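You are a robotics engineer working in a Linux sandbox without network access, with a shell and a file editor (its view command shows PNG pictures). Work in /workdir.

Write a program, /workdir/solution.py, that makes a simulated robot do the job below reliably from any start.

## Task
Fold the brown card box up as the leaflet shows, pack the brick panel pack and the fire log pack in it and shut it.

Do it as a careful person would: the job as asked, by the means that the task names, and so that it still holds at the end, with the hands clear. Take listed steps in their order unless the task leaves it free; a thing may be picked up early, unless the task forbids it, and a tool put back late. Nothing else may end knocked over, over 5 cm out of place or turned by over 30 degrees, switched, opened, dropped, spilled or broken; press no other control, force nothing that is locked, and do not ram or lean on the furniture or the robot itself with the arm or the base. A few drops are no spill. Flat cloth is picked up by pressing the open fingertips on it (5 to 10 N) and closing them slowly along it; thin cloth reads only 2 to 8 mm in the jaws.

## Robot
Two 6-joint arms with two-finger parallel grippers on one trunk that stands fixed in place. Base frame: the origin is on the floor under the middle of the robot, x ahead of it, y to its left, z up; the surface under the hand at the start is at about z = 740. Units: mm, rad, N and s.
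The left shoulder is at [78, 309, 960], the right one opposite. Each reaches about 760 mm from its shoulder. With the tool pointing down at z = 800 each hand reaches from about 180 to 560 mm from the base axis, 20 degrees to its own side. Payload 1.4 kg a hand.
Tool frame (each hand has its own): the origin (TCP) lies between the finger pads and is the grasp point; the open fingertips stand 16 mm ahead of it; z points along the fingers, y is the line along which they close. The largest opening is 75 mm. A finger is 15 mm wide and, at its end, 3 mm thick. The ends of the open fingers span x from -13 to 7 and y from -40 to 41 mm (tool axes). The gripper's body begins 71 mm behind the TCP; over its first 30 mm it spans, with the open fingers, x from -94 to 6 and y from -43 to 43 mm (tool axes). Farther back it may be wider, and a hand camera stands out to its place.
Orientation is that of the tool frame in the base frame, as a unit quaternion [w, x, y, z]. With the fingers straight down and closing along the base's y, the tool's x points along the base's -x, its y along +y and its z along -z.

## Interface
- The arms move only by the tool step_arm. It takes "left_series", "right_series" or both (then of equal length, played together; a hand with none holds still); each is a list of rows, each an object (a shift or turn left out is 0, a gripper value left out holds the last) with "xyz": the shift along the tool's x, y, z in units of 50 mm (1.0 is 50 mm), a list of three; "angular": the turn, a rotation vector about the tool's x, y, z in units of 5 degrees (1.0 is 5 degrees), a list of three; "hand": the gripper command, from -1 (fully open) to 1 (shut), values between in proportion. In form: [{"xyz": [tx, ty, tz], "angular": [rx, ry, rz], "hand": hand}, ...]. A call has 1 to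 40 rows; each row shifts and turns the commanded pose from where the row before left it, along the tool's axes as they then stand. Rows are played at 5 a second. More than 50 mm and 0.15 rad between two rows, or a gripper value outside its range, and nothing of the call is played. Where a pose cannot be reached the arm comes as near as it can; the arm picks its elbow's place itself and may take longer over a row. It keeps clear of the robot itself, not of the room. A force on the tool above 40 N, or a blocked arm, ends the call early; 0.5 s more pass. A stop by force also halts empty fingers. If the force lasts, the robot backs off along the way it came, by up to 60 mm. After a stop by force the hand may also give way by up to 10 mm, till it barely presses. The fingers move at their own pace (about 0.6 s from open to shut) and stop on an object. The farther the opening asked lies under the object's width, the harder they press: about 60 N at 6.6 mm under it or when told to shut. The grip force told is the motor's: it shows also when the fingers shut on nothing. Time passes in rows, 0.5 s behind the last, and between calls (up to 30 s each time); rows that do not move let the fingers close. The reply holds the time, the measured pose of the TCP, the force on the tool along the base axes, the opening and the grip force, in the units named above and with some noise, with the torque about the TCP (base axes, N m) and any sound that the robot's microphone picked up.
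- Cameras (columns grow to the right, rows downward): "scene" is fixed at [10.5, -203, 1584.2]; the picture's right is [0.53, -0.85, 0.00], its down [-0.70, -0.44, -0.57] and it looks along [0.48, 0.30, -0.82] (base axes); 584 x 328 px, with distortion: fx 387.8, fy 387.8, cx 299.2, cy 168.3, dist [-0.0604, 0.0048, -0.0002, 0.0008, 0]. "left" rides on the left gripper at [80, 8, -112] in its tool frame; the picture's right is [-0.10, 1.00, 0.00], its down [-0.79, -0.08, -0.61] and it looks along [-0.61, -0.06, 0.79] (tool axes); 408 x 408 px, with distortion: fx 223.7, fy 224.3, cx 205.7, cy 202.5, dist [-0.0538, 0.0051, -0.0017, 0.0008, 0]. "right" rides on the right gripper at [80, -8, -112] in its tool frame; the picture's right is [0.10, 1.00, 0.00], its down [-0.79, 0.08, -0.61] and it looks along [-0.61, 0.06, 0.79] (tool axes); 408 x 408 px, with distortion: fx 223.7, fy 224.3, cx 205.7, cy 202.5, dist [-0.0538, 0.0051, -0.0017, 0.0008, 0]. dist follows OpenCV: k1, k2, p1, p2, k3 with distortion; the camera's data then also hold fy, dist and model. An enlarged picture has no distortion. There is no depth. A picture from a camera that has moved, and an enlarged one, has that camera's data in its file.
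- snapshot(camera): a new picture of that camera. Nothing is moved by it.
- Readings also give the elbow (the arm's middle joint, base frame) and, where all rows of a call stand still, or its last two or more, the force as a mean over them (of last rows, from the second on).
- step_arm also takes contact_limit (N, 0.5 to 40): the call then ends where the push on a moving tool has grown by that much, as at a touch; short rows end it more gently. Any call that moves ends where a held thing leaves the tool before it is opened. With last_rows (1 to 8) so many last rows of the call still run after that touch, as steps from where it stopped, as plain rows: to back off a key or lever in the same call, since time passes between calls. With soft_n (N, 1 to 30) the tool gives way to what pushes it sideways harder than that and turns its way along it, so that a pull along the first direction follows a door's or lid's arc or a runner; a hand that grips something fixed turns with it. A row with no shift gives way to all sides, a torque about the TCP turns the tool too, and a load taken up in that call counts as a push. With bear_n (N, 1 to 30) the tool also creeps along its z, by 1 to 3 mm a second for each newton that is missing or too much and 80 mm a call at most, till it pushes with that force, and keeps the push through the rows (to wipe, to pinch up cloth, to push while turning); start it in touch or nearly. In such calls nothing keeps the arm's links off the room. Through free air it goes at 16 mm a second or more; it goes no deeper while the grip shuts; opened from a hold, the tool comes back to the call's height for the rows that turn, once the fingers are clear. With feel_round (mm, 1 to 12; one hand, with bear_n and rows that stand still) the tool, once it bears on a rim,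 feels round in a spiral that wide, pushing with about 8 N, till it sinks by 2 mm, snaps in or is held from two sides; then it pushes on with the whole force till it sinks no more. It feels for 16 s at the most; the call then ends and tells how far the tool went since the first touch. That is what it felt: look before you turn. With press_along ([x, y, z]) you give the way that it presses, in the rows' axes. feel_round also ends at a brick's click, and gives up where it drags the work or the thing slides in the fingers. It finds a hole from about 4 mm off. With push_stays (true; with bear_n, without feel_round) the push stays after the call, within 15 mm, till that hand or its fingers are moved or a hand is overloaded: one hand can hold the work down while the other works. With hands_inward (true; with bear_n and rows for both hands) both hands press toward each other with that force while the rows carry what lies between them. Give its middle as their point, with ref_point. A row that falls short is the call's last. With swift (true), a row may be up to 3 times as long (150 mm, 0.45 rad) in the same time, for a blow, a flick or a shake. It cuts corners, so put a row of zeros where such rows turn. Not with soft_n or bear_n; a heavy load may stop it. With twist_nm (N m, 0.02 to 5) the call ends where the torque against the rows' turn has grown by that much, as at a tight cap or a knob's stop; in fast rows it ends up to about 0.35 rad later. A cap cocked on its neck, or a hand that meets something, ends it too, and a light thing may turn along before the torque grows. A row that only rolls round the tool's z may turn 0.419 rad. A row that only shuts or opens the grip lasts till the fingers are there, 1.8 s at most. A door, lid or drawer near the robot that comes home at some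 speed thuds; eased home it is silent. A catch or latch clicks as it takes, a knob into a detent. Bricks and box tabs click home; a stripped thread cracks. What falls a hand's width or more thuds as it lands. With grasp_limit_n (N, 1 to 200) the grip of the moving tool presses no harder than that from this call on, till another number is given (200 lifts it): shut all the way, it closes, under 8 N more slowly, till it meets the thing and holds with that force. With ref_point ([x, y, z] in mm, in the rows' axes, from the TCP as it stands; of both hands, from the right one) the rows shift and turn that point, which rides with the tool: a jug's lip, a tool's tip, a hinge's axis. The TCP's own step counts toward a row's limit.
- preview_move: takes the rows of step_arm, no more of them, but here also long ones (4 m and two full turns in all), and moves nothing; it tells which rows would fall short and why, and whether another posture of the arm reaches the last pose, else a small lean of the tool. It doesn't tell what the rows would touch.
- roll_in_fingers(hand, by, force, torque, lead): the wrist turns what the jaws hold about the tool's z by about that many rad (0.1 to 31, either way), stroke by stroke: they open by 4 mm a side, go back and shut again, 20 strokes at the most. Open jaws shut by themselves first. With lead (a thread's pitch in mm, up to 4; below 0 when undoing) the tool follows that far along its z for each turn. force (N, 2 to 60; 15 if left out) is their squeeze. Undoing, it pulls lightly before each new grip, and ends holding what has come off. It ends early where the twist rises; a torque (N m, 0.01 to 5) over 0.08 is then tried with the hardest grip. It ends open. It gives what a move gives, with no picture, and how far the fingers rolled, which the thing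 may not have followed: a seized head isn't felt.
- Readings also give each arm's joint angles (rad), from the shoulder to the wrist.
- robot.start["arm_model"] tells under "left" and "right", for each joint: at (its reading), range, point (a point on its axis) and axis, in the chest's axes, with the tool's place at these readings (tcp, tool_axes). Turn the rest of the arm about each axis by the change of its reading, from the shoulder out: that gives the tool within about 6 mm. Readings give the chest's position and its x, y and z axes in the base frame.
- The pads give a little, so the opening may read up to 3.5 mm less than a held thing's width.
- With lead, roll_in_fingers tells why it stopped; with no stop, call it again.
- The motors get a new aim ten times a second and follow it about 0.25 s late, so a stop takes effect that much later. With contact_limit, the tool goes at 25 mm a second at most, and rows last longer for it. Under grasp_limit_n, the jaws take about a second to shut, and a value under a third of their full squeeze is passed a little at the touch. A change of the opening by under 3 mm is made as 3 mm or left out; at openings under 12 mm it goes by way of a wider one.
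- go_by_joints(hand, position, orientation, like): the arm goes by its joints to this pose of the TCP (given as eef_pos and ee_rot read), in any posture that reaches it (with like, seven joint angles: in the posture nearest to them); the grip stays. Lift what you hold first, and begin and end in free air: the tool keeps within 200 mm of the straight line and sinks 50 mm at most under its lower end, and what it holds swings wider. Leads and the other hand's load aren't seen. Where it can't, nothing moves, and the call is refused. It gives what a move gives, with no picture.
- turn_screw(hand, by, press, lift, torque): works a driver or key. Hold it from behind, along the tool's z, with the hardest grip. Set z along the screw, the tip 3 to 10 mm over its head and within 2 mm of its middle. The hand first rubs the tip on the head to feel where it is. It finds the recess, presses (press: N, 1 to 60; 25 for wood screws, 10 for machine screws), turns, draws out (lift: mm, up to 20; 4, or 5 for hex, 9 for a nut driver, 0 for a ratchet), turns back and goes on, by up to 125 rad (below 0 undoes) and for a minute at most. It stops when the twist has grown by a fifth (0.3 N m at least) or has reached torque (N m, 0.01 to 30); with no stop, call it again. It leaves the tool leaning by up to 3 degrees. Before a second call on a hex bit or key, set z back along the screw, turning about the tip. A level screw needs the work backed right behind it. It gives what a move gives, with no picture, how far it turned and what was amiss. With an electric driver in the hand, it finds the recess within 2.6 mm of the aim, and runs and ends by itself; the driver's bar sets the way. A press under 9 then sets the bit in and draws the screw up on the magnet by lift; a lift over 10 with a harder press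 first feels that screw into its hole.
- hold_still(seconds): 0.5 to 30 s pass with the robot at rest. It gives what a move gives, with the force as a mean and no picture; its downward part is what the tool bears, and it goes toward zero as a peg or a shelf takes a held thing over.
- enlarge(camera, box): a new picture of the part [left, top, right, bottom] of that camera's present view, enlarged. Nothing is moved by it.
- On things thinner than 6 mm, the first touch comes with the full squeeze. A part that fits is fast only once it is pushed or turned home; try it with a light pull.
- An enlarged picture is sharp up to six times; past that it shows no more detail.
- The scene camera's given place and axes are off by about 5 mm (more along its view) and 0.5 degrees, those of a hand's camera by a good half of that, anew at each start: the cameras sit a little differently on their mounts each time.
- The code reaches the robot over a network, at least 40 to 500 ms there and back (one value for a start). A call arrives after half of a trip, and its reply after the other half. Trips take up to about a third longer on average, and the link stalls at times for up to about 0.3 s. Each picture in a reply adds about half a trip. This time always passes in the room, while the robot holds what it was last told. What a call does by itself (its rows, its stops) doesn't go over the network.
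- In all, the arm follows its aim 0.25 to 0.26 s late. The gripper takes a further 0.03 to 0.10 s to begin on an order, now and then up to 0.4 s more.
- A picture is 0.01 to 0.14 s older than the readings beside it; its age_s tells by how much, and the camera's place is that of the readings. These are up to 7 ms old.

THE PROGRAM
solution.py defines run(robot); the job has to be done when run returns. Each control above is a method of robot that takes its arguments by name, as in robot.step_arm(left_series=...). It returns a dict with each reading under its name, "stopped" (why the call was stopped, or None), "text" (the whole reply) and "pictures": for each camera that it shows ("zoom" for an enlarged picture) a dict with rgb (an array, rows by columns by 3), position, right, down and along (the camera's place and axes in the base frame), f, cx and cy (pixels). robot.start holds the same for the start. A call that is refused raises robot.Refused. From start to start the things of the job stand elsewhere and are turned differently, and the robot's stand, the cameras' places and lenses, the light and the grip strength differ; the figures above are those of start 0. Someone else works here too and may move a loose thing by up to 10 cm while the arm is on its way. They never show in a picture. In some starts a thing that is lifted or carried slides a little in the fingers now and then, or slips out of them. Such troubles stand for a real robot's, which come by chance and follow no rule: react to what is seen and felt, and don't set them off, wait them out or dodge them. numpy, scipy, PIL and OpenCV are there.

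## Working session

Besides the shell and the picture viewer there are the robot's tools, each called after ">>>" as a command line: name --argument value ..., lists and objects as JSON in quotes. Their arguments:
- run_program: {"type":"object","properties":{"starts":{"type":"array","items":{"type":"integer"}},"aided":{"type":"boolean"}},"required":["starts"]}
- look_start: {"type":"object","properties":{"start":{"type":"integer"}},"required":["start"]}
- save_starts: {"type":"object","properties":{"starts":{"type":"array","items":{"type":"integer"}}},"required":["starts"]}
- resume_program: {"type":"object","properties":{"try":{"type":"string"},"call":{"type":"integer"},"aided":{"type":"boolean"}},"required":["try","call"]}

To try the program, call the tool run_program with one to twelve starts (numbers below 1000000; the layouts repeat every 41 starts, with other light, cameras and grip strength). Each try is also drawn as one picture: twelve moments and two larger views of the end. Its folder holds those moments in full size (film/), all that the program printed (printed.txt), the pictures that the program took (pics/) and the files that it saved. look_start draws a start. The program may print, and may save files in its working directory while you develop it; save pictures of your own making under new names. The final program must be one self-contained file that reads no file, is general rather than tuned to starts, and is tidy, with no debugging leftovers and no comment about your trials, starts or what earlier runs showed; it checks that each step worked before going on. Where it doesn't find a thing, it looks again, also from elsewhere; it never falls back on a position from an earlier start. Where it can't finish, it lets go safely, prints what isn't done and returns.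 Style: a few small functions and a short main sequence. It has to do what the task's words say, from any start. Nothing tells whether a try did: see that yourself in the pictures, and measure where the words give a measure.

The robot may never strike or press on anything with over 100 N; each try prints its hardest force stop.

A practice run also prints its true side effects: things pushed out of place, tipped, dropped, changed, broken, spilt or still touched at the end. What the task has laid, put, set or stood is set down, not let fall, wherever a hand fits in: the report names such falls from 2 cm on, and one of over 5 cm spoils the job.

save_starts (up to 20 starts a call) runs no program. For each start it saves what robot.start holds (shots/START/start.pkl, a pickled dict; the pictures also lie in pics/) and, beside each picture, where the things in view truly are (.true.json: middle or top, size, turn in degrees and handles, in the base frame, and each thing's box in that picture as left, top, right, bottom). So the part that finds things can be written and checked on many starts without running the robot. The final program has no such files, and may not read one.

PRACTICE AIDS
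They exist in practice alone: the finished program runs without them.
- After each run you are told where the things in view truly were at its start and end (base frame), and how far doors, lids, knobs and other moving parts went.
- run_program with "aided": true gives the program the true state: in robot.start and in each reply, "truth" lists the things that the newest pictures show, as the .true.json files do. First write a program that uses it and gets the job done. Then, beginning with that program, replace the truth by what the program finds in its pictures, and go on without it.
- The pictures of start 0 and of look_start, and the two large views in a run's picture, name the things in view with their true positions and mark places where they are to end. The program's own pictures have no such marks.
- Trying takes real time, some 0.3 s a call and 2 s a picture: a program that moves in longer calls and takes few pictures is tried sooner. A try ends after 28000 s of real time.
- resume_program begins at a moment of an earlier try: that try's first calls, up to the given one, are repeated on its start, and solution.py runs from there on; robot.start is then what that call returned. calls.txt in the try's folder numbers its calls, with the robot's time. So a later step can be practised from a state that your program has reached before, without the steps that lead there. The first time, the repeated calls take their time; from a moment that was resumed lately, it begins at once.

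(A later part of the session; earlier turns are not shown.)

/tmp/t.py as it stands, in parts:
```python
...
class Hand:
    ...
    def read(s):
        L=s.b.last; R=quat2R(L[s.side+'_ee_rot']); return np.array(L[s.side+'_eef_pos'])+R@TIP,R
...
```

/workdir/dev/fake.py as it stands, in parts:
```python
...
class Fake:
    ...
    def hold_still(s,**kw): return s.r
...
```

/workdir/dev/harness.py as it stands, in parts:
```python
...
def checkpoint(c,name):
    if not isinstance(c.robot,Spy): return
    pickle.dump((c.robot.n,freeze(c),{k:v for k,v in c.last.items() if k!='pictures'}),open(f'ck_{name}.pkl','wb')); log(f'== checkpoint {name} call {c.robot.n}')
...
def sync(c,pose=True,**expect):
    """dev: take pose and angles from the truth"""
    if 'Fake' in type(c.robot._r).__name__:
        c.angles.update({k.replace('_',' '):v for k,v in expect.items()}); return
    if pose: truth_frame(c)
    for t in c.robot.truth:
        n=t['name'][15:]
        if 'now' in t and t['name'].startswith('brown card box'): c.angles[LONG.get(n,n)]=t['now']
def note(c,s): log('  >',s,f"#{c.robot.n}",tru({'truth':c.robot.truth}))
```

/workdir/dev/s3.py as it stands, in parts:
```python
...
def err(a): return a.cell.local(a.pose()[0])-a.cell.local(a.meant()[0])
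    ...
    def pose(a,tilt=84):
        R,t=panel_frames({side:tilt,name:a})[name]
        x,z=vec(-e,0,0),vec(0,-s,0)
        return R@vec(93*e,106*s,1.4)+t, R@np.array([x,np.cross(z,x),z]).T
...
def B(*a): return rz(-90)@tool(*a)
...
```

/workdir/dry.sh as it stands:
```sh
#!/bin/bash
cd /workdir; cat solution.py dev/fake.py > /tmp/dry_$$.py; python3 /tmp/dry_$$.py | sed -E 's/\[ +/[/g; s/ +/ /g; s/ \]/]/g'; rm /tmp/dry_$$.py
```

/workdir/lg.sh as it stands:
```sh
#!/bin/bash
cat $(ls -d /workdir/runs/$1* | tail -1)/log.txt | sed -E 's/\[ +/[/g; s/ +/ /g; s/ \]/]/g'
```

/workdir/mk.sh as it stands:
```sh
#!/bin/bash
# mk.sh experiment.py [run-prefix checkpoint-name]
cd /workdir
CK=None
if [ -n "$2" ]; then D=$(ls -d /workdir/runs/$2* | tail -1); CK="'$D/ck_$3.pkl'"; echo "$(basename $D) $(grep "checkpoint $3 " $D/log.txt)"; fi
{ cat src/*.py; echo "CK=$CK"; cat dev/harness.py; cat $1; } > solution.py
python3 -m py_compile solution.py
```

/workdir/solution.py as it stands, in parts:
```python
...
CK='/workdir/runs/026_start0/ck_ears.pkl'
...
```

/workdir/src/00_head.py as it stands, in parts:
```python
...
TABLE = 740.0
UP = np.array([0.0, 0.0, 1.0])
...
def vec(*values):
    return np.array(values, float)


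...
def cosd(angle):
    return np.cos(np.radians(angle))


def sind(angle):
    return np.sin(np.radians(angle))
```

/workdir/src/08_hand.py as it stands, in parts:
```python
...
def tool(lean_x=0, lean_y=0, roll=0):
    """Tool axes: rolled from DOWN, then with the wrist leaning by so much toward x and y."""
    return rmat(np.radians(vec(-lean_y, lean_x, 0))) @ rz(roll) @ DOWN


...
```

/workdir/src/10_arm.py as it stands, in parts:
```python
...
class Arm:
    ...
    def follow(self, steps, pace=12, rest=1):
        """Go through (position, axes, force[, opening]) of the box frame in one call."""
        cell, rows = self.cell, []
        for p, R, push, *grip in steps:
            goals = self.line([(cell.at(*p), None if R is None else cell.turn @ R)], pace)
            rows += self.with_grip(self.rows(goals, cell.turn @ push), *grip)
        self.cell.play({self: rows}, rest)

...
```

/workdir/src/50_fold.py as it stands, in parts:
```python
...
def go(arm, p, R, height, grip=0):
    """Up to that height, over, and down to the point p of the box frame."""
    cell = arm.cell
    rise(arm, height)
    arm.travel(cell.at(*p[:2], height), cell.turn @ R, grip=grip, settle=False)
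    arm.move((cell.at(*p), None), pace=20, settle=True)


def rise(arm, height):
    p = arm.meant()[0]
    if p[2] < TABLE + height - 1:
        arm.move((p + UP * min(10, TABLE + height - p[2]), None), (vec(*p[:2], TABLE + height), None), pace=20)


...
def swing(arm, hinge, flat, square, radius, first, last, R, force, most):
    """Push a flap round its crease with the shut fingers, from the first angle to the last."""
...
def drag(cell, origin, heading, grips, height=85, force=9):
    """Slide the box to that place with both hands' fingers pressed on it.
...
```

```bash
cd /workdir && cat dev/s3.py dev/harness.py dev/fake.py
```

```text
FAKE=lambda c:'Fake' in type(c.robot._r).__name__
def thing(c,name): return [t for t in c.robot.truth if t['name']==name][0]
def err(a): return a.cell.local(a.pose()[0])-a.cell.local(a.meant()[0])
def away(arm):
    rise(arm,95); arm.travel(vec(330,250*arm.sign,890),tool(0,10*arm.sign),settle=False)
def pick_to(c,arm,p,yaw,q,roll2,height=12,z=3.5):
    az=np.degrees(np.arctan2(*(p-arm.points[0])[1::-1])); roll=(yaw-az+90)%180-90+az
    for k in (0,8,16,24):
        R=tool(-k*cosd(az),-k*sind(az),roll)
        if arm.reaches([(p+UP*4,R),(p+UP*60,R)]): break
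    rise(arm,90); arm.travel(p+UP*60,R,grip=75,settle=False); arm.move((p+UP*(z+k/6),None),settle=True)
    w=arm.clasp(12); note(c,f'clasp {w} lean {k}')
    arm.move((p+UP*(z+height+k),rz(roll)@rz(-roll)@R)); 
    R2=rz(roll2-roll)@R
    for way in q[:-1]: arm.move((way+UP*(z+height+k),None),pace=20)
    arm.move((q[-1]+UP*(z+height+k),R2),(q[-1]+UP*(z+k/6),None),pace=20); arm.run([arm.goal],grip=75,rest=3); rise(arm,90)
def park_packs(c):
    for name,q in (('brick panel pack',[vec(350,-400,TABLE)]),):
        t=thing(c,name); pick_to(c,c.right,vec(*t['centre'][:2],TABLE),t['yaw']+(90 if 'fire' in name else 0),q,0)
    c.last=c.robot.step_arm(right_series=[{'xyz':[0,0,0]}],grasp_limit_n=200)
def side(c,arm,other):
    s=arm.sign; name=arm.side+' side'
    hold(other,0,-35*s,tool(-12,-17*s,0))
    h,f,q=crease(name,c.angles)
    for _ in range(4):
        ok=lift(arm,h,f,50.8,tool(0,6*s)); note(c,f'lift {ok}'); rise(arm,85); sync(c,**{name:35})
        if ok: break
    assert c.angles[name]>15
    R=tool(0,20*s)
    go(arm,h+f*62+UP*8,R,85)
    short=swing(arm,h,f,q,42,12,137,R,3,6); note(c,f'over {short:.1f}')
    swing(arm,h,f,q,42,137,60,R,0,0); sync(c,**{name:70}); note(c,'rest'); rise(arm,80)
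def ear(c,arm,e):
    s=arm.sign; name=f"{arm.side} {'back' if e>0 else 'front'} ear"; side=arm.side+' side'
    def pose(a,tilt=84):
        R,t=panel_frames({side:tilt,name:a})[name]
        x,z=vec(-e,0,0),vec(0,-s,0)
        return R@vec(93*e,106*s,1.4)+t, R@np.array([x,np.cross(z,x),z]).T
    ok=[a for a in range(0,161,5) if arm.reaches([(c.at(*pose(a)[0]),c.turn@pose(a)[1])]) or e<0 and a>90]
    first,last=(35,150) if e<0 else (0,max(ok))
    p=pose(0,72)[0]+vec(0,8*s,0)
    go(arm,p,pose(first)[1],85,grip=60)
    arm.follow([(*pose(first),0*UP,10)],pace=8); w=arm.clasp(20); note(c,f'{name} {first} {last} pinch {w} e{err(arm)}')
    for seg in np.array_split(np.linspace(first,last,15)[1:],2):
        arm.follow([(*pose(a),0*UP) for a in seg],pace=20); note(c,f'{seg[-1]} e{err(arm)}')
    arm.follow([(*pose(a,80),0*UP) for a in np.linspace(last,last/2,6)[1:]],pace=20)
    arm.run([arm.goal],grip=30,rest=2); rise(arm,85); sync(c,**{name:75}); note(c,'rest')
def flatten(c,arm):
    s=arm.sign; name=f"{arm.side} back ear"; R=tool(-6,0,0)
    def step(u,v,g,fu,fv,z=22): return vec(u,(v+g/2)*s,z),R,vec(fu,fv*s,0),g
    go(arm,step(104,44,70,0,0)[0],R,85,grip=70)
    for seg in ([(70,44,70,-1.3,0),(48,44,64,-1.3,.3)],[(35,48,42,-1,.5),(28,58,22,-.3,0)]):
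        arm.follow([step(*x) for x in seg],pace=10); note(c,f'{name} {seg[-1][:2]} e{err(arm)}')
    arm.follow([step(27,66,13,0,0)]); w=arm.clasp(25); note(c,f'pinch {w} e{err(arm)}')
    c.last=c.robot.hold_still(seconds=4)
    arm.follow([step(27,60,22,0,0)],rest=2); rise(arm,85); sync(c,**{name:90}); note(c,'rest')
def B(*a): return rz(-90)@tool(*a)
def front(c):
    L,R=c.arms; arm=R
    away(R); hold(L,6,20,B(0,24,0),85); note(c,'hold')
    for _ in range(3):
        ok=lift(arm,vec(-64,0,0),vec(-1,0,0),106,B(0,-6,0),top=60,squeeze=4,force=1.5); note(c,f'lift {ok}')
        arm.follow([(c.local(arm.meant()[0])+vec(-25,0,15),None,0*UP)]); sync(c,front=30); note(c,'rest')
        if ok: break
    assert c.angles['front']>15
    def inner(u,z,k,g,f,a):
        return vec(u-g/2*cosd(k),0,z-g/2*sind(k)),B(0,-k,0),f*vec(cosd(a),0,sind(a)),g
    go(arm,*inner(-185,35,20,0,0,0)[:2],110); checkpoint(c,'under')
    arm.follow([inner(-67-106*cosd(a),106*sind(a)-16,20,0 if a<60 else 62,1.5,90-a) for a in range(30,91,10)]); sync(c,False,front=88); note(c,f'up e{err(arm)}')
    for seg in ([(-48,88,20,62,3,-20),(-33,78,20,62,3.5,-45)],[(-24,68,24,62,4,-70),(-21,57,25,56,4,-90)]):
        arm.follow([inner(*x) for x in seg]); sync(c,False,top=40,inner=40); note(c,f'{seg[-1][:2]} e{err(arm)}')
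    checkpoint(c,'over'); away(L); note(c,'free')
    for x in ((-21,45,15,48,4,-90),(-27,33,8,41,3,-90),(-38,25,3,29,2,-90),(-48,22,0,19,0,0)):
        arm.follow([inner(*x)],rest=2); note(c,f'{x[:2]} w{c.last["right_gripper_width"]} e{err(arm)}')
    arm.follow([(vec(-60.5,0,22),None,0*UP,14)])
    for N in (15,30,60):
        w=arm.clasp(N); note(c,f'pinch {N} w{w}')
    arm.run([arm.goal],grip=30,rest=3); note(c,'open'); rise(arm,90); note(c,'up'); away(L); away(R); c.snapshot('scene'); checkpoint(c,'front')
def stage_a(c):
    L,R=c.arms
    park_packs(c); note(c,'parked')
    drag(c,vec(380,30,TABLE),0,{L:(0,100,tool(0,12)),R:(0,-100,tool(0,-12))}); note(c,'dragged'); sync(c); checkpoint(c,'A')
    away(R); side(c,R,L); away(L); side(c,L,R); checkpoint(c,'sides')
def stage_ears(c):
    L,R=c.arms
    for arm,other in (c.arms,c.arms[::-1]):
        s=arm.sign; away(arm); hold(other,-103,-45*s,tool(-17,-25*s,90*s),90,12); ear(c,arm,1); flatten(c,arm); away(other)
    for arm,other in (c.arms[::-1],c.arms):
        s=arm.sign; away(arm); hold(other,135,-25*s,tool(-10,-20*s,30*s),90,12); ear(c,arm,-1); away(other)
    away(L); checkpoint(c,'ears')
def to_b(c):
    L,R=c.arms
    w=shift(R,vec(375,-65,TABLE),90); note(c,f'shifted {w}'); sync(c); checkpoint(c,'B')
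def experiment(c):
    c.robot.verbose=False; L,R=c.arms
    for a in c.arms: a.__dict__.setdefault('load',np.zeros(6))
    stages=[('calib',stage_a),('A2',stage_ears),('ears',to_b),('B',front)]
    names=[n for n,_ in stages]
    for n,f in stages[names.index(CK.split('ck_')[1][:-4]):]: f(c)
import pickle, os, sys, time, copy
np.set_printoptions(suppress=True, precision=1, linewidth=220)
LOG=open('log.txt','w') if '/runs/' in os.getcwd() else sys.stdout
def log(*a): print(*a,file=LOG,flush=True)
SH={'left side':'LS','right side':'RS','left front ear':'LF','right front ear':'RF','left back ear':'LB','right back ear':'RB','front wall':'FW','wall top':'WT','inner wall':'IW','back wall':'BW','lid':'LID','left lid wing':'LW','right lid wing':'RW','lid flap':'TF'}
def tru(r):
    o=[];b=''
    for t in r.get('truth',[]):
        n=t['name']
        if n=='brown card box': b=f"box({t['centre'][0]:.0f},{t['centre'][1]:.0f},{t['centre'][2]:.0f};{t['yaw']+90:.0f}" +(f" tilt{t['tilt']})" if t['tilt'] else ')')
        elif 'now' in t and abs(t['now'])>0.6: n=n[15:]; o.append(f"{SH.get(n,n)}={t['now']:.0f}")
    return b+' '+' '.join(sorted(o))
class Spy:
    def __init__(s,robot): s._r=robot; s.start=robot.start; s.Refused=robot.Refused; s.n=0; s.cell=None; s.pics=[]; s.truth=robot.start.get('truth'); s.verbose=True
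    def __getattr__(s,name):
        def f(**kw):
            r=getattr(s._r,name)(**kw); s.n+=1; c=s.cell
            if r.get('truth'): s.truth=r['truth']
            ex=' | '.join(l for l in r['text'].split('\n') if not l.startswith(('left_','right_','chest','time','left joints','right joints','taken')))
            if name in('snapshot','enlarge'):
                pic=list(r['pictures'].values())[0]; cam=kw['camera']
                arms={a.side:dict(q=a.joints(),pose=a.pose(),cam=a.camera(a.joints()),grip=a.grip) for a in c.arms} if c else None
                s.pics.append((cam,pic,arms,r.get('truth'),(getattr(c,'origin',None),getattr(c,'turn',None),dict(getattr(c,'angles',{})))))
                if s.verbose: log(f'  #{s.n} pic{len(s.pics)}',cam,tru(r))
            elif 'time' in r and c is not None:
                old=c.last; c.last=r; o=f"#{s.n} {r['time']:.0f}s"
                for a in c.arms:
                    if a.side+'_series' in kw or name!='step_arm':
                        p,R=a.pose(); pm,Rm=a.meant(); T=getattr(c,'turn',np.eye(3)); loc=c.local(p) if hasattr(c,'origin') else p
                        o+=f" {a.side[0].upper()}{loc} e{(p-pm)@T}"+(f" w{r[a.side+'_gripper_width']}" if 1<a.grip<74 or r[a.side+'_gripper_width']>1 and a.grip<1 else '')
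                        if s.verbose==2: o+=f" F{np.array(r[a.side+'_force'])@T} lag{np.degrees(a.aim-a.joints())}"
                if s.verbose or ex or r['stopped']: log(o,tru(r),ex)
            return r
        return f
    def save(s): pickle.dump(s.pics,open('out.pkl','wb'))
def freeze(c):
    d={k:v for k,v in c.__dict__.items() if k not in('robot','left','right','arms','last','looks')}
    return d,[{k:v for k,v in a.__dict__.items() if k!='cell'} for a in c.arms]
def checkpoint(c,name):
    if not isinstance(c.robot,Spy): return
    pickle.dump((c.robot.n,freeze(c),{k:v for k,v in c.last.items() if k!='pictures'}),open(f'ck_{name}.pkl','wb')); log(f'== checkpoint {name} call {c.robot.n}')
def thaw(robot,path):
    n,(d,arms),last=pickle.load(open(path,'rb')); c=Cell.__new__(Cell); c.__dict__.update(d); c.robot=robot; c.last=last
    c.arms=[]
    for a in arms: A=Arm.__new__(Arm); A.__dict__.update(a); A.cell=c; c.arms.append(A)
    c.left,c.right=c.arms=tuple(c.arms)
    if robot is not None: robot.n=n
    return c
def truth_frame(c):
    for t in c.robot.truth:
        if t['name']=='brown card box': c.origin=vec(*t['centre'][:2],TABLE); c.turn=rz(t['yaw']+90)
def run(robot):
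    spy=Spy(robot); c=thaw(spy,CK) if CK else Cell(spy); spy.cell=c
    try: experiment(c)
    except Exception:
        import traceback; log(traceback.format_exc()[-900:])
    finally: spy.save()
LONG={'left side':'left side','right side':'right side','front wall':'front','wall top':'top','inner wall':'inner','back wall':'back','lid':'lid','lid flap':'tuck','left lid wing':'left wing','right lid wing':'right wing'}
def sync(c,pose=True,**expect):
    """dev: take pose and angles from the truth"""
    if 'Fake' in type(c.robot._r).__name__:
        c.angles.update({k.replace('_',' '):v for k,v in expect.items()}); return
    if pose: truth_frame(c)
    for t in c.robot.truth:
        n=t['name'][15:]
        if 'now' in t and t['name'].startswith('brown card box'): c.angles[LONG.get(n,n)]=t['now']
def note(c,s): log('  >',s,f"#{c.robot.n}",tru({'truth':c.robot.truth}))
_rows=Arm.rows
def rows_(self,goals,push=None):
    self.__dict__.setdefault('_t',[]).extend(goals); return _rows(self,goals,push)
Arm.rows=rows_; Arm.trace=property(lambda s:s.__dict__.setdefault('_t',[])); Arm.learn=lambda s:None
class Fake:
    class Refused(Exception): pass
    def __init__(s,start,cell=None):
        s.start=start; s.r={k:v for k,v in (cell.last if cell else start).items() if k!='pictures'}; s.r['text']=''; s.r['stopped']=None
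        s.arms={k:Arm(None,k,start) for k in('left','right')}
        s.aim={k:(getattr(cell,k).aim.copy() if cell else a.rest.copy()) for k,a in s.arms.items()}
        for a in s.arms.values(): a.truly=a.fk
    def step_arm(s,**kw):
        r=dict(s.r); c=s.spy.cell; s.g={k:r[k+'_gripper_width'] for k in s.arms}
        for A in c.arms:
            if not hasattr(A,'now'): A.now=A.goal
        n=max(len(kw.get(k+'_series') or []) for k in s.arms)
        G={A.side:A.trace[:] for A in c.arms}
        for i in range(max(map(len,G.values()))):
            for A in c.arms:
                if i<len(G[A.side]): A.now=G[A.side][i]
                s.g[A.side]=A.grip
            clearance(s)
        for A in c.arms: A.trace.clear()
        for k,a in s.arms.items():
            rows=kw.get(k+'_series') or []
            assert len(rows)<=40
            q=np.array(r[k+'_joint angles'])
            for row in rows:
                p,R=a.fk(s.aim[k])[:2]; p=p-R@TIP; d=np.array(row.get('xyz',[0,0,0]))*50; w=np.radians(np.array(row.get('angular',[0,0,0]))*5)
                assert np.linalg.norm(d)<=50 and np.linalg.norm(w)<=0.15,(d,w)
                p,R=p+R@d,R@rmat(w); s.aim[k],m=a.ik(p+R@TIP,R,s.aim[k],0)
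                if m>1: log('FAKE miss',k,m)
                q[JOINTS]=getattr(c,k).goal
                if 'hand' in row: r[k+'_gripper_width']=round((1-row['hand'])*37.5,1)
            r[k+'_joint angles']=list(q)
        r['time']+=0.5+0.2*max(len(kw.get(k+'_series') or []) for k in s.arms); s.r=r
        return r
    def hold_still(s,**kw): return s.r
    def snapshot(s,camera): return dict(s.r,pictures={camera:s.start['pictures'][camera]})
    def enlarge(s,camera,box): return dict(s.r,pictures={'zoom':s.start['pictures'][camera]})
from scipy.spatial import cKDTree
def cloud(opening):
    rng=np.random.default_rng(0); P=[]
    for S in hand_solids(opening)+[block((60,108),(-30,30),(-112,-160)),block((-20,80),(-8,8),(-140,-160))]:
        for i in range(len(S)):
            for j in range(i): P.append(np.linspace(S[i],S[j],int(np.linalg.norm(S[i]-S[j])/7)+2))
    return np.vstack(P)
_cl={}
def body(a,q,g):
    g=int(round(g/5)*5)
    if g not in _cl: _cl[g]=cloud(g)
    p,R,pts,_=a.truly(q); H=_cl[g]@R.T+p
    links=np.vstack([np.linspace(pts[i],pts[i+1],12) for i in (1,2,3)]+[np.linspace(pts[4],p+R@vec(-44,0,-150),5)])
    return H,_cl[g],links
def guard(H,L,s):
    own=np.vstack([L[:12],np.linspace(vec(60,300*s,830),vec(60,300*s,960),6)])
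    return min(np.hypot(np.maximum(H[:,0]-148,0),np.maximum(H[:,2]-828,0)).min()-32,cKDTree(own).query(H)[0].min()-90)
def boxcloud(c):
    P=[];N=[]
    for n,(R,t) in panel_frames(c.angles).items():
        o=np.array(PANELS[n][3],float); E=np.vstack([np.linspace(a,b,int(np.linalg.norm(a-b)/4)+2) for a,b in zip(o,np.roll(o,-1,0))]); E=np.vstack([E,(E+E.mean(0))/2])
        P.append((np.c_[E,np.full(len(E),1.4)]@R.T+t)@c.turn.T+c.origin); N+=[n]*len(E)
    return np.vstack(P),N
WORST={}; ROD=vec(*eval(os.environ.get('ROD','555,-309')))
REC=[]
def clearance(f):
    c=f.spy.cell
    if not hasattr(c,'origin'): return
    B={a.side:body(a,a.now,f.g[a.side]) for a in c.arms}; REC.append((B,boxcloud(c)[0]))
    (H1,_,L1),(H2,_,L2)=B.values(); t1,t2=cKDTree(H1),cKDTree(H2)
    d={'hands':min(t1.query(H2)[0].min(),t1.query(L2)[0].min()-36,t2.query(L1)[0].min()-36,cKDTree(L1).query(L2)[0].min()-72)}
    P,N=boxcloud(c); T=cKDTree(P)
    for k,(H,loc,L) in B.items():
        hi=loc[:,2]<-55; dd,ii=T.query(H[hi]); j=dd.argmin(); d[f'{k}{"cam" if loc[hi][j,0]>20 else ""}-{N[ii[j]]}']=dd[j]
        d[k+'-table']=H[hi,2].min()-TABLE
        d[k+'-guard']=guard(H,L,1 if k=='left' else -1)+10
        rod=np.linspace(vec(*ROD,745),vec(*ROD,926),20); t=cKDTree(rod); d[k+'-rod']=min(t.query(H)[0].min()-8,t.query(L)[0].min()-44)
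    for a in c.arms: d[a.side+'-J6']=np.degrees(np.minimum(a.now-a.limits[:,0],a.limits[:,1]-a.now)).min()+5
    d['box-rod']=np.abs(P[:,:2]-ROD).max(1).min()-28
    for k,v in d.items(): WORST[k]=min(WORST.get(k,999),v)
def best_hold(c,other,since,us,vs,lx=range(-30,31,10),ly=range(-40,41,10),rolls=range(-90,91,30),top=4):
    w='left' if other.side=='right' else 'right'; rec=REC[since:]
    tH=cKDTree(np.vstack([b[w][0][::3] for b,_ in rec])); tL=cKDTree(np.vstack([b[w][2] for b,_ in rec])); tB=cKDTree(np.vstack([p for _,p in rec[::5]])); out=[]
    nominal=rz(90*round(c.heading/90)).T
    for u in us:
      for v in vs:
        for a in [(x,y,r) for x in lx for y in ly for r in rolls]:
            R=c.turn@nominal@tool(*a); p=c.at(u,v,3); H=_cl[0][::5]@R.T+p; hi=_cl[0][::5,2]<-25
            d=(tH.query(H,distance_upper_bound=70)[0].min(),tB.query(H[hi],distance_upper_bound=40)[0].min())
            out.append((min(d[0],60,2*d[1])-0.15*np.hypot(*a[:2])-0.02*abs(a[2]),u,v,a,d))
    out.sort(key=lambda o:-o[0]); n=0
    for sc,u,v,a,d in out:
        R=c.turn@nominal@tool(*a); p=c.at(u,v,3)
        if not other.reaches([(p,R),(p+UP*90,R)]): continue
        q=other.ik(p,R,other.rest)[0]; H,_,L=body(other,q,0)
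        dl=min(tL.query(H)[0].min()-36,tH.query(L)[0].min()-36,tL.query(L)[0].min()-72); foot=guard(H,L,other.sign)
        if dl<20 or foot<8: continue
        log('   HOLD',other.side,u,v,a,np.round(d),round(dl),round(foot)); n+=1
        if n>=top: break
_note=note
def note(c,s):
    log('  >',s,{k:int(v) for k,v in WORST.items() if v<(30 if k=='hands' else 12)}); WORST.clear()
_Spy=Spy
class Spy(_Spy):
    def __init__(s,r): super().__init__(r); r.spy=s
import json,glob,re
_n=int(re.search(r'start(\d+)',CK).group(1)) if CK else int(os.environ.get('S',0))
_st=pickle.load(open(f'/workdir/shots/{_n}/start.pkl','rb'))
_t=json.load(open(glob.glob(f'/workdir/shots/{_n}/pics/*scene*.true.json')[0])); _st['truth']=_t if isinstance(_t,list) else _t['things']
os.chdir('/tmp'); run(Fake(_st,thaw(None,CK) if CK else None))
```

```bash
cd /workdir && ./lg.sh 028 | tail -30; ls runs/028_start0 runs/028_start0/film pics; cat dev/sheet.py dev/plot.py; cat start0/pics/000_scene.true.json 2>/dev/null | head -c 3000
```

```text
 > shifted 2.4 #262 box(372,-63,742;90) LB=101 LF=75 LS=70 RB=102 RF=76 RS=68
== checkpoint B call 262
 > hold #270 box(372,-63,741;90) LB=101 LF=75 LS=70 RB=91 RF=76 RS=68
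 seat [0.1 -0.6 -0.2] end r 104.4 a 62
 > lift True #280 box(373,-62,741;90) FW=51 IW=11 LB=101 LF=75 LS=70 RB=91 RF=76 RS=68 WT=12
 > rest #281 box(373,-62,741;90) FW=20 LB=101 LF=75 LS=70 RB=91 RF=76 RS=68
== checkpoint under call 287
 > up e[6.2 -0.9 2.5] #288 box(373,-62,741;90) FW=20 LB=101 LF=75 LS=70 RB=90 RF=76 RS=68
 > (-33, 78) e[7.4 -2.3 -0.4] #289 box(373,-62,741;90) FW=20 LB=101 LF=75 LS=70 RB=90 RF=76 RS=68
 > (-21, 57) e[-7.2 2.9 -10.] #290 box(373,-62,741;90) FW=20 LB=101 LF=75 LS=70 RB=90 RF=76 RS=68
== checkpoint over call 290
 > free #292 box(372,-62,742;90) FW=20 LB=101 LF=75 LS=70 RB=89 RF=76 RS=68
 > (-21, 45) w47.9 e[-5.8 4.1 -8.5] #293 box(372,-62,742;90) FW=20 LB=101 LF=75 LS=70 RB=89 RF=76 RS=68
 > (-27, 33) w40.9 e[-3.5 2.1 -5.4] #294 box(372,-62,742;90) FW=20 LB=101 LF=75 LS=70 RB=89 RF=76 RS=68
 > (-38, 25) w29.0 e[-1.2 1.1 -3.2] #295 box(373,-62,742;90) FW=20 LB=101 LF=75 LS=70 RB=89 RF=77 RS=68
 > (-48, 22) w18.5 e[1.1 -0.8 1.9] #296 box(373,-62,742;90) FW=20 LB=101 LF=75 LS=70 RB=89 RF=77 RS=68
 > pinch 15 w0.0 #298 box(373,-62,742;90) FW=20 LB=101 LF=75 LS=70 RB=89 RF=77 RS=68
 > pinch 30 w0.0 #299 box(373,-62,742;90) FW=20 LB=101 LF=75 LS=70 RB=89 RF=77 RS=68
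 > pinch 60 w0.0 #300 box(373,-62,742;90) FW=20 LB=101 LF=75 LS=70 RB=89 RF=77 RS=68
 > open #301 box(373,-62,742;90) FW=20 LB=101 LF=75 LS=70 RB=89 RF=77 RS=68
 > up #302 box(373,-62,742;90) FW=20 LB=101 LF=75 LS=70 RB=89 RF=77 RS=68
== checkpoint front call 306
pics:
a.png
b.png

runs/028_start0:
calls.txt
ck_B.pkl
ck_front.pkl
ck_over.pkl
ck_under.pkl
film
film.png
log.txt
out.pkl
pics
printed.txt
solution.py

runs/028_start0/film:
00_259s.png
01_288s.png
02_306s.png
03_342s.png
04_361s.png
05_402s.png
06_428s.png
07_477s.png
08_505s.png
09_561s.png
10_594s.png
11_616s.png
import sys,pickle,cv2,numpy as np,glob
run=sorted(glob.glob('/workdir/runs/%s*'%(sys.argv[1] if sys.argv[1]!='-' else '')))[-1]
out=pickle.load(open(run+'/out.pkl','rb')); idx=[int(i) for i in sys.argv[2].split(',')] if len(sys.argv)>2 and sys.argv[2]!='all' else range(1,len(out)+1)
cols=int(sys.argv[3]) if len(sys.argv)>3 else 4; H=int(sys.argv[4]) if len(sys.argv)>4 else 340
ims=[]
for i in idx:
    im=out[i-1][1]['rgb'][:,:,::-1]; im=cv2.resize(im,(im.shape[1]*H//im.shape[0],H),interpolation=cv2.INTER_AREA); im=(255*(im/255.)**0.8).astype(np.uint8)
    cv2.putText(im,str(i),(5,20),0,0.7,(0,0,255),2); ims.append(im)
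rows=[np.hstack(ims[i:i+cols]) for i in range(0,len(ims),cols)]; w=max(r.shape[1] for r in rows)
cv2.imwrite('/workdir/pics/a.png',np.vstack([np.pad(r,((0,0),(0,w-r.shape[1]),(0,0))) for r in rows]))
def scatter(sets,cols=6,w=280,h=200):
    ims=[]
    for name,x,y in sets:
        im=np.full((h,w,3),255,np.uint8); x=np.array(x);y=np.array(y)
        x0,x1,y0,y1=x.min(),x.max()+1e-9,y.min(),y.max()+1e-9
        X=lambda v:int(8+(v-x0)/(x1-x0)*(w-16)); Y=lambda v:int(h-8-(v-y0)/(y1-y0)*(h-40))
        cv2.line(im,(0,Y(0)),(w,Y(0)),(200,200,200)); cv2.line(im,(X(0),0),(X(0),h),(200,200,200))
        for a,c in zip(x,y): cv2.circle(im,(X(a),Y(c)),1,(200,0,0),-1)
        cv2.putText(im,f'{name} x[{x0:.2g},{x1:.2g}] y[{y0:.2g},{y1:.2g}]',(2,14),0,0.4,(0,0,0)); cv2.rectangle(im,(0,0),(w,h),(0,0,0)); ims.append(im)
    while len(ims)%cols: ims.append(ims[0]*0)
    cv2.imwrite('/workdir/pics/a.png',np.vstack([np.hstack(ims[i:i+cols]) for i in range(0,len(ims),cols)]))
```

View /workdir/runs/028_start0/film.png

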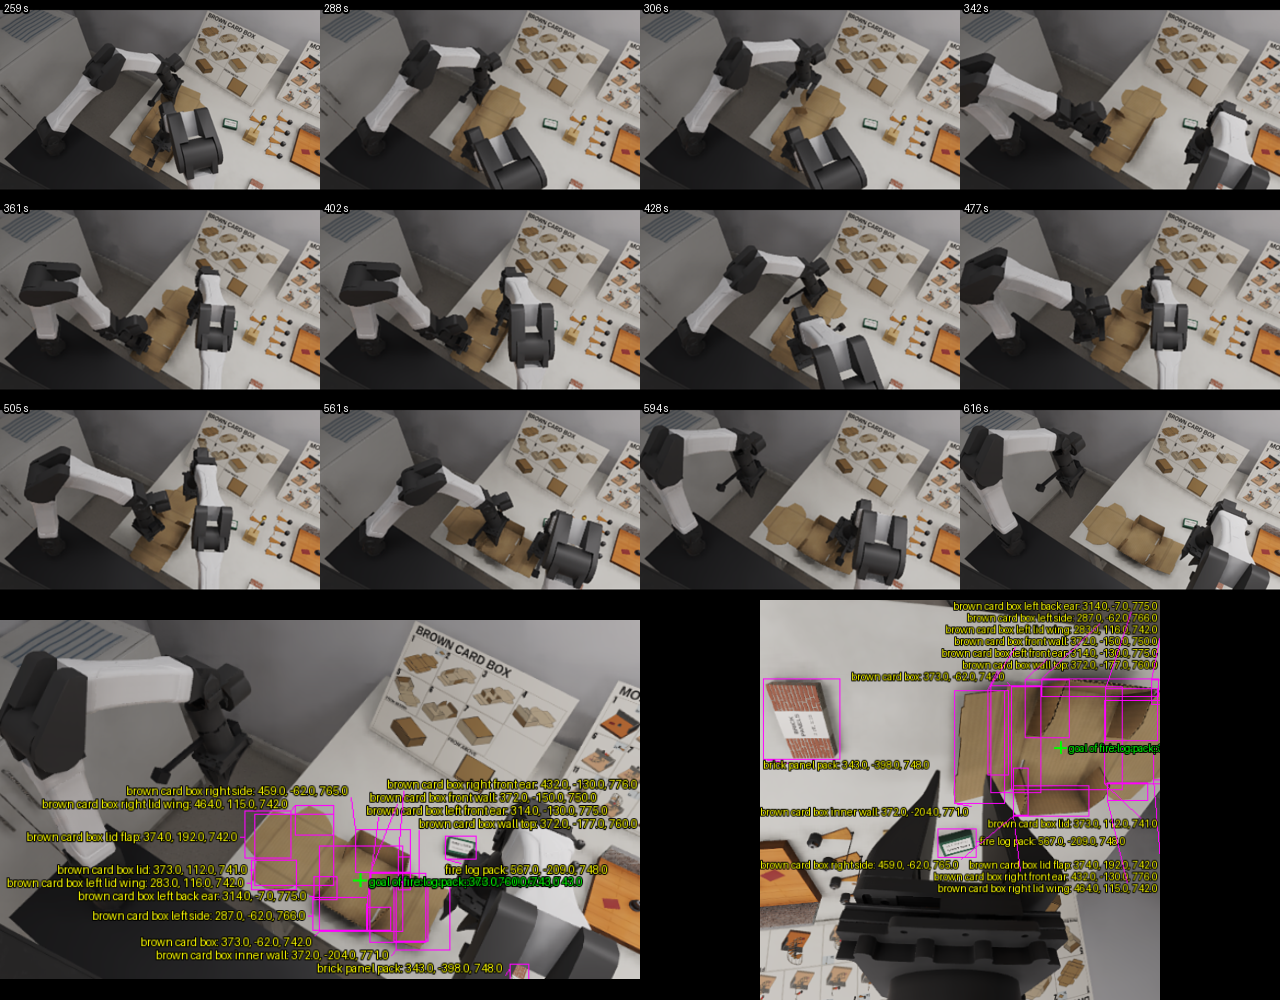

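```bash
cd /workdir && python3 - <<'E'
s=open('dev/s3.py').read()
s=s.replace("""    def inner(u,z,k,g,f,a):
        return vec(u-g/2*cosd(k),0,z-g/2*sind(k)),B(0,-k,0),f*vec(cosd(a),0,sind(a)),g
    go(arm,*inner(-185,35,20,0,0,0)[:2],110); checkpoint(c,'under')
    arm.follow([inner(-67-106*cosd(a),106*sind(a)-16,20,0 if a<60 else 62,1.5,90-a) for a in range(30,91,10)]); sync(c,False,front=88); note(c,f'up e{err(arm)}')
""","""    go(arm,*inner(-185,35,20,0,0,0)[:2],110); checkpoint(c,'under'); front2(c)
def inner(u,z,k,g,f,a):
    return vec(u-g/2*cosd(k),0,z-g/2*sind(k)),B(0,-k,0),f*vec(cosd(a),0,sind(a)),g
def front2(c):
    L,R=c.arms; arm=R
    arm.follow([inner(-185,11,20,0,0,0)]+[inner(-67-106*cosd(a),106*sind(a)-16,20,0,1.5,90-a) for a in range(15,56,10)]); sync(c,False,front=55); note(c,f'half e{err(arm)}')
    arm.follow([inner(-67-106*cosd(a),106*sind(a)-16,20,62,1.5,90-a) for a in range(60,91,10)]); sync(c,False,front=88); note(c,f'up e{err(arm)}')
""")
s=s.replace("""stages=[('calib',stage_a),('A2',stage_ears),('ears',to_b),('B',front)]
    names=[n for n,_ in stages]
    for n,f in stages[names.index(CK.split('ck_')[1][:-4]):]: f(c)""","""stages={'calib':[stage_a],'A2':[stage_ears,to_b,front],'ears':[to_b,front],'B':[front],'under':[front2]}
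    for f in stages[CK.split('ck_')[1][:-4]]: f(c)""")
open('dev/s3.py','w').write(s)
E
./mk.sh dev/s3.py 028 under && ./dry.sh
```

```text
028_start0 == checkpoint under call 287
 > half e[-0.7 -0.5 -0.1] {'left-right back ear': 4}
 > up e[-0.7 -0.1 0.3] {'left-right back ear': 4}
 > (-33, 78) e[-0.7 -0.1 0.3] {'left-right back ear': 4}
 > (-21, 57) e[-1.3 -0.4 -0.] {'hands': 24, 'left-right back ear': 4}
== checkpoint over call 291
 > free {'hands': 23, 'left-right back ear': 8}
 > (-21, 45) w48.0 e[-0.5 -0.8 0.3] {}
 > (-27, 33) w41.0 e[-0.4 -0.8 0.2] {}
 > (-38, 25) w29.0 e[-0.4 -0.8 0.2] {}
 > (-48, 22) w19.0 e[-0.4 -0.7 0.2] {}
 > pinch 15 w0.0 {}
 > pinch 30 w0.0 {}
 > pinch 60 w0.0 {}
 > open {}
 > up {}
== checkpoint front call 307
```

>>> resume_program --try "028_start0" --call 287 --aided true

```text
start 0: the program ran to its end; ended at 618 s after 20 calls; force stops 0; side effects: none; picture: runs/029_start0/film.png
truly, at the start (base frame, mm): brown card box middle [400.0, 26.0, 741.0], turned -66.0 degrees; brick panel pack middle [437.0, -188.0, 748.0], turned -82.0 degrees; brown card box inside top [402.0, 27.0, 743.0], turned -66.0 degrees; fire log pack middle [567.0, -209.0, 748.0], turned -74.0 degrees; brass tie rod middle [555.0, -309.0, 836.0], turned 90.0 degrees; brown card box right front ear middle [359.0, -103.0, 741.0], turned to -0.0 degrees (shut 90.0, open 0.0); brown card box right side middle [441.0, -67.0, 741.0], turned to -0.0 degrees (shut 90.0, open 0.0); stair tread middle [532.0, -420.0, 773.0], turned 96.0 degrees; brown card box inner wall middle [265.0, -32.0, 741.0], turned to -0.0 degrees (shut 90.0, open 0.0); brown card box wall top middle [292.0, -21.0, 741.0], turned to -0.0 degrees (shut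 90.0, open 0.0); stair tread middle [653.0, -307.0, 773.0], turned 84.0 degrees; brown card box front wall middle [318.0, -10.0, 741.0], turned to -0.0 degrees (shut 90.0, open 0.0); brown card box right back ear middle [523.0, -31.0, 741.0], turned to 0.0 degrees (shut 90.0, open 0.0); brown card box left back ear middle [441.0, 156.0, 741.0], turned to 0.0 degrees (shut 90.0, open 0.0); brown card box left lid wing middle [526.0, 181.0, 741.0], turned to 0.0 degrees (shut 90.0, open 0.0); brown card box back wall middle [483.0, 62.0, 741.0], turned to -0.0 degrees (shut 90.0, open 0.0)
truly, at the end (base frame, mm): brown card box middle [375.0, -58.0, 742.0], turned -2.0 degrees; brick panel pack middle [343.0, -398.0, 748.0], turned 180.0 degrees; brown card box inside top [375.0, -56.0, 743.0], turned -2.0 degrees; fire log pack middle [567.0, -209.0, 748.0], turned -74.0 degrees; brown card box inner wall middle [373.0, -145.0, 818.0], turned to 1.5 degrees (shut 90.0, open 0.0); brown card box wall top middle [373.0, -147.0, 789.0], turned to 33.3 degrees (shut 90.0, open 0.0); brown card box lid flap middle [382.0, 196.0, 742.0], turned to 0.3 degrees (shut 90.0, open 0.0); brown card box left front ear middle [313.0, -117.0, 777.0], turned to 89.0 degrees (shut 90.0, open 0.0); brown card box front wall middle [373.0, -135.0, 764.0], turned to 60.1 degrees (shut 90.0, open 0.0); brown card box right front ear middle [434.0, -121.0, 777.0], turned to 88.7 degrees (shut 90.0, open 0.0); brown card box left lid wing middle [289.0, 122.0, 742.0], turned to 0.1 degrees (shut 90.0, open 0.0); brown card box lid middle [380.0, 116.0, 742.0], turned to 0.0 degrees (shut 90.0, open 0.0); brass tie rod middle [555.0, -309.0, 836.0], turned 90.0 degrees; brown card box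 left side middle [288.0, -55.0, 765.0], turned to 66.0 degrees (shut 90.0, open 0.0); brown card box right lid wing middle [471.0, 117.0, 742.0], turned to 0.1 degrees (shut 90.0, open 0.0); brown card box right side middle [462.0, -60.0, 765.0], turned to 65.1 degrees (shut 90.0, open 0.0)
truly, parts that move: brown card box right front ear turns from 90 (shut) to 0 (open) degrees: -0 at the start, -0 to 149.5 on the way, 88.7 at the end; brown card box right side turns from 90 (shut) to 0 (open) degrees: -0 at the start, -0 to 89.6 on the way, 65.1 at the end; brown card box inner wall turns from 90 (shut) to 0 (open) degrees: -0 at the start, -0 to 13.5 on the way, 1.5 at the end; brown card box wall top turns from 90 (shut) to 0 (open) degrees: -0 at the start, -0 to 59.5 on the way, 33.3 at the end; brown card box front wall turns from 90 (shut) to 0 (open) degrees: -0 at the start, -0 to 104.4 on the way, 60.1 at the end; brown card box right back ear turns from 90 (shut) to 0 (open) degrees: 0 at the start, 0 to 101.8 on the way, 88.3 at the end; brown card box left back ear turns from 90 (shut) to 0 (open) degrees: 0 at the start, 0 to 101.7 on the way, 101.2 at the end; brown card box left lid wing turns from 90 (shut) to 0 (open) degrees: 0 at the start, 0 to 0.1 on the way, 0.1 at the end
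```

```bash
cd /workdir && ./lg.sh 029
```

```text
 > half e[1.3 -0.6 0.2] #288 box(373,-62,741;90) FW=51 IW=5 LB=101 LF=75 LS=70 RB=90 RF=76 RS=68 WT=6
 > up e[1.8 -1.5 1.2] #289 box(373,-62,741;90) FW=87 IW=6 LB=101 LF=88 LS=66 RB=90 RF=88 RS=67 WT=7
 > (-33, 78) e[2.2 -0.8 1.4] #290 box(373,-62,741;90) FW=100 IW=13 LB=101 LF=118 LS=65 RB=90 RF=118 RS=66 WT=23
 > (-21, 57) e[1.8 -1.1 5.] #291 box(373,-62,741;90) FW=104 IW=14 LB=101 LF=138 LS=67 RB=90 RF=138 RS=67 WT=44
== checkpoint over call 291
 > free #293 box(373,-62,741;90) FW=104 IW=13 LB=101 LF=140 LS=68 RB=88 RF=140 RS=68 WT=46
 > (-21, 45) w47.9 e[3.4 -0.9 12.9] #294 box(373,-62,741;90) FW=104 IW=13 LB=101 LF=144 LS=69 RB=88 RF=144 RS=69 WT=49
 > (-27, 33) w41.3 e[9.7 -1.5 23.6] #295 box(373,-62,741;90) FW=104 IW=13 LB=101 LF=146 LS=70 RB=88 RF=146 RS=70 WT=51
 > (-38, 25) w29.7 e[19. -1.7 30.2] #296 box(373,-62,741;90) FW=104 IW=13 LB=101 LF=148 LS=71 RB=88 RF=148 RS=71 WT=54
 > (-48, 22) w18.9 e[27.5 -2.5 32.9] #297 box(373,-62,741;90) FW=103 IW=12 LB=101 LF=149 LS=72 RB=88 RF=149 RS=71 WT=56
 > pinch 15 w0.0 #299 box(374,-68,741;90) FW=102 IW=12 LB=101 LF=148 LS=72 RB=88 RF=149 RS=72 WT=58
 > pinch 30 w0.0 #300 box(374,-68,741;90) FW=102 IW=12 LB=101 LF=149 LS=72 RB=88 RF=149 RS=72 WT=58
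 > pinch 60 w0.0 #301 box(374,-68,741;90) FW=102 IW=12 LB=101 LF=149 LS=72 RB=88 RF=149 RS=72 WT=59
 > open #302 box(377,-81,741;90) FW=102 IW=11 LB=101 LF=150 LS=73 RB=88 RF=150 RS=73 WT=60
 > up #303 box(375,-58,742;88) FW=66 IW=2 LB=101 LF=89 LS=66 RB=88 RF=89 RS=65 WT=34
== checkpoint front call 307
```

```bash
cd /workdir && python3 - <<'E'
s=open('dev/s3.py').read()
s=s.replace("""    short=swing(arm,h,f,q,42,12,137,R,3,6); note(c,f'over {short:.1f}')
    swing(arm,h,f,q,42,137,60,R,0,0); sync(c,**{name:70}); note(c,'rest'); rise(arm,80)""",
"""    short=swing(arm,h,f,q,40,12,168,R,3,7); note(c,f'over {short:.1f}'); c.last=c.robot.hold_still(seconds=2)
    swing(arm,h,f,q,40,168,80,R,0,0); sync(c,**{name:97}); note(c,'rest'); rise(arm,80)""")
s=s.replace("p=pose(0,72)[0]+vec(0,8*s,0)","p=pose(0,c.angles[side])[0]+vec(0,5*s,0)")
s=s.replace("""    arm.follow([(*pose(a,80),0*UP) for a in np.linspace(last,last/2,6)[1:]],pace=20)""","""    c.last=c.robot.hold_still(seconds=3)
    arm.follow([(*pose(a,86),0*UP) for a in np.linspace(last,last*0.6,5)[1:]],pace=20)""")
s=s.replace("sync(c,**{name:75})","sync(c,**{name:85,side:91})")
s=s.replace("drag(c,vec(380,30,TABLE),0,{L:(0,100,tool(0,12)),R:(0,-100,tool(0,-12))})","drag(c,vec(385,30,TABLE),0,{L:(0,100,(0,12,0),(0,12,0)),R:(0,-100,(0,-12,0),(0,-12,0))})")
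s=s.replace("stages={'calib':[stage_a],","stages={'calib':[stage_a,stage_ears,to_b,front],'sides':[stage_ears,to_b,front],")
open('dev/s3.py','w').write(s)
E
./mk.sh dev/s3.py 015 calib && ./dry.sh
```

```text
015_start0 == checkpoint calib call 57
 > clasp 0.0 lean 0 {}
 > parked {}
 > dragged {}
== checkpoint A call 81
 seat [-0. -0. -0.] end r 51.2 a 70
 > lift True {}
 > over 0.5 {}
 > rest {}
 seat [-0. 0. -0.] end r 51.1 a 70
 > lift True {'right-right side': 1}
 > over 0.5 {'right-right side': 1}
 > rest {'right-right side': 1}
== checkpoint sides call 119
 > left back ear 0 140 pinch 0.0 e[-1.1 -1.4 -0.1] {'right-right side': 1, 'right-right front ear': 10}
 > 70.0 e[-0.1 0.9 -0.2] {'right-right front ear': 10}
 > 140.0 e[-1.2 -1. -0.3] {'right-right front ear': 10}
 > rest {'right-right front ear': 10}
 > left back ear (48, 44) e[-0.1 1. -0.2] {'right-right front ear': 10}
 > left back ear (28, 58) e[-0. 0.9 -0.1] {'right-right front ear': 10}
 > pinch 0.0 e[-0.9 -0.7 -0.2] {'right-right front ear': 10}
 > rest {'right-right front ear': 10}
 > right back ear 0 145 pinch 0.0 e[-1.3 1.4 -0.1] {'left-left front ear': 9}
 > 72.5 e[0.1 -1. -0.2] {'left-left front ear': 9}
 > 145.0 e[-1.4 0.9 -0.3] {'left-left front ear': 9}
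 > rest {'left-left front ear': 9}
 > right back ear (48, 44) e[0.1 -1.1 -0.2] {'left-left front ear': 9}
 > right back ear (28, 58) e[0.1 -1. -0.2] {'left-left front ear': 9}
 > pinch 0.0 e[-1.3 1.1 -0.2] {'left-left front ear': 9}
 > rest {'left-left front ear': 9}
 > right front ear 35 150 pinch 0.0 e[0.8 0. 0.2] {}
 > 92.5 e[-0.1 0.8 0.2] {}
 > 150.0 e[-0.8 0.2 -0.2] {}
 > rest {}
 > left front ear 35 150 pinch 0.0 e[0.6 -0. 0.1] {}
 > 92.5 e[0.1 -0.7 0.2] {}
 > 150.0 e[0.1 -0.6 0.1] {}
 > rest {}
== checkpoint ears call 228
 > shifted 0.0 {}
== checkpoint B call 235
 > hold {'left-right side': 3}
 seat [0. -0.1 0.2] end r 106.1 a 60
 > lift True {'left-right side': 3}
 > rest {'left-right side': 3}
== checkpoint under call 254
 > half e[-0.7 -0.5 -0.1] {'left-right side': 3}
 > up e[-0.7 -0.1 0.3] {'left-right side': 3}
 > (-33, 78) e[-0.7 -0.1 0.3] {'left-right side': 3}
 > (-21, 57) e[-1.3 -0.4 -0.] {'hands': 25, 'left-right side': 3}
== checkpoint over call 258
 > free {'hands': 24, 'left-right side': 11}
 > (-21, 45) w48.0 e[-0.5 -0.8 0.3] {}
 > (-27, 33) w41.0 e[-0.4 -0.8 0.2] {}
 > (-38, 25) w29.0 e[-0.4 -0.8 0.2] {}
 > (-48, 22) w19.0 e[-0.4 -0.7 0.2] {}
 > pinch 15 w0.0 {}
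 > pinch 30 w0.0 {}
 > pinch 60 w0.0 {}
 > open {}
 > up {}
== checkpoint front call 274
```

```bash
cd /workdir && sed -i 's/hold(other,0,-35\*s,tool(-12,-17\*s,0))/hold(other,0,-27*s,tool(-12,-17*s,0))/; s/hold(L,6,20,B(0,24,0),85)/hold(L,6,32,B(0,24,0),85)/' dev/s3.py && ./mk.sh dev/s3.py 015 calib && ./dry.sh | grep -v '{}'
```

```text
015_start0 == checkpoint calib call 57
== checkpoint A call 81
 seat [-0. -0. -0.] end r 51.2 a 70
 seat [-0. 0. -0.] end r 51.1 a 70
 > lift True {'right-right side': 6}
 > over 0.5 {'right-right side': 6}
 > rest {'right-right side': 6}
== checkpoint sides call 119
 > left back ear 0 140 pinch 0.0 e[-1.1 -1.4 -0.1] {'right-right side': 6, 'right-right front ear': 10}
 > 70.0 e[-0.1 0.9 -0.2] {'right-right front ear': 10}
 > 140.0 e[-1.2 -1. -0.3] {'right-right front ear': 10}
 > rest {'right-right front ear': 10}
 > left back ear (48, 44) e[-0.1 1. -0.2] {'right-right front ear': 10}
 > left back ear (28, 58) e[-0. 0.9 -0.1] {'right-right front ear': 10}
 > pinch 0.0 e[-0.9 -0.7 -0.2] {'right-right front ear': 10}
 > rest {'right-right front ear': 10}
 > right back ear 0 145 pinch 0.0 e[-1.3 1.4 -0.1] {'left-left front ear': 9}
 > 72.5 e[0.1 -1. -0.2] {'left-left front ear': 9}
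 > 145.0 e[-1.4 0.9 -0.3] {'left-left front ear': 9}
 > rest {'left-left front ear': 9}
 > right back ear (48, 44) e[0.1 -1.1 -0.2] {'left-left front ear': 9}
 > right back ear (28, 58) e[0.1 -1. -0.2] {'left-left front ear': 9}
 > pinch 0.0 e[-1.3 1.1 -0.2] {'left-left front ear': 9}
 > rest {'left-left front ear': 9}
== checkpoint ears call 228
== checkpoint B call 235
 > hold {'left-right back ear': 8}
 seat [0. -0.1 0.2] end r 106.1 a 60
 > lift True {'left-right back ear': 8}
 > rest {'left-right back ear': 8}
== checkpoint under call 254
 > half e[-0.7 -0.5 -0.1] {'left-right back ear': 8}
 > up e[-0.7 -0.1 0.3] {'left-right back ear': 8}
 > (-33, 78) e[-0.7 -0.1 0.3] {'left-right back ear': 8}
 > (-21, 57) e[-1.3 -0.4 -0.] {'hands': 25, 'left-right back ear': 8}
== checkpoint over call 258
 > free {'hands': 25}
== checkpoint front call 274
```

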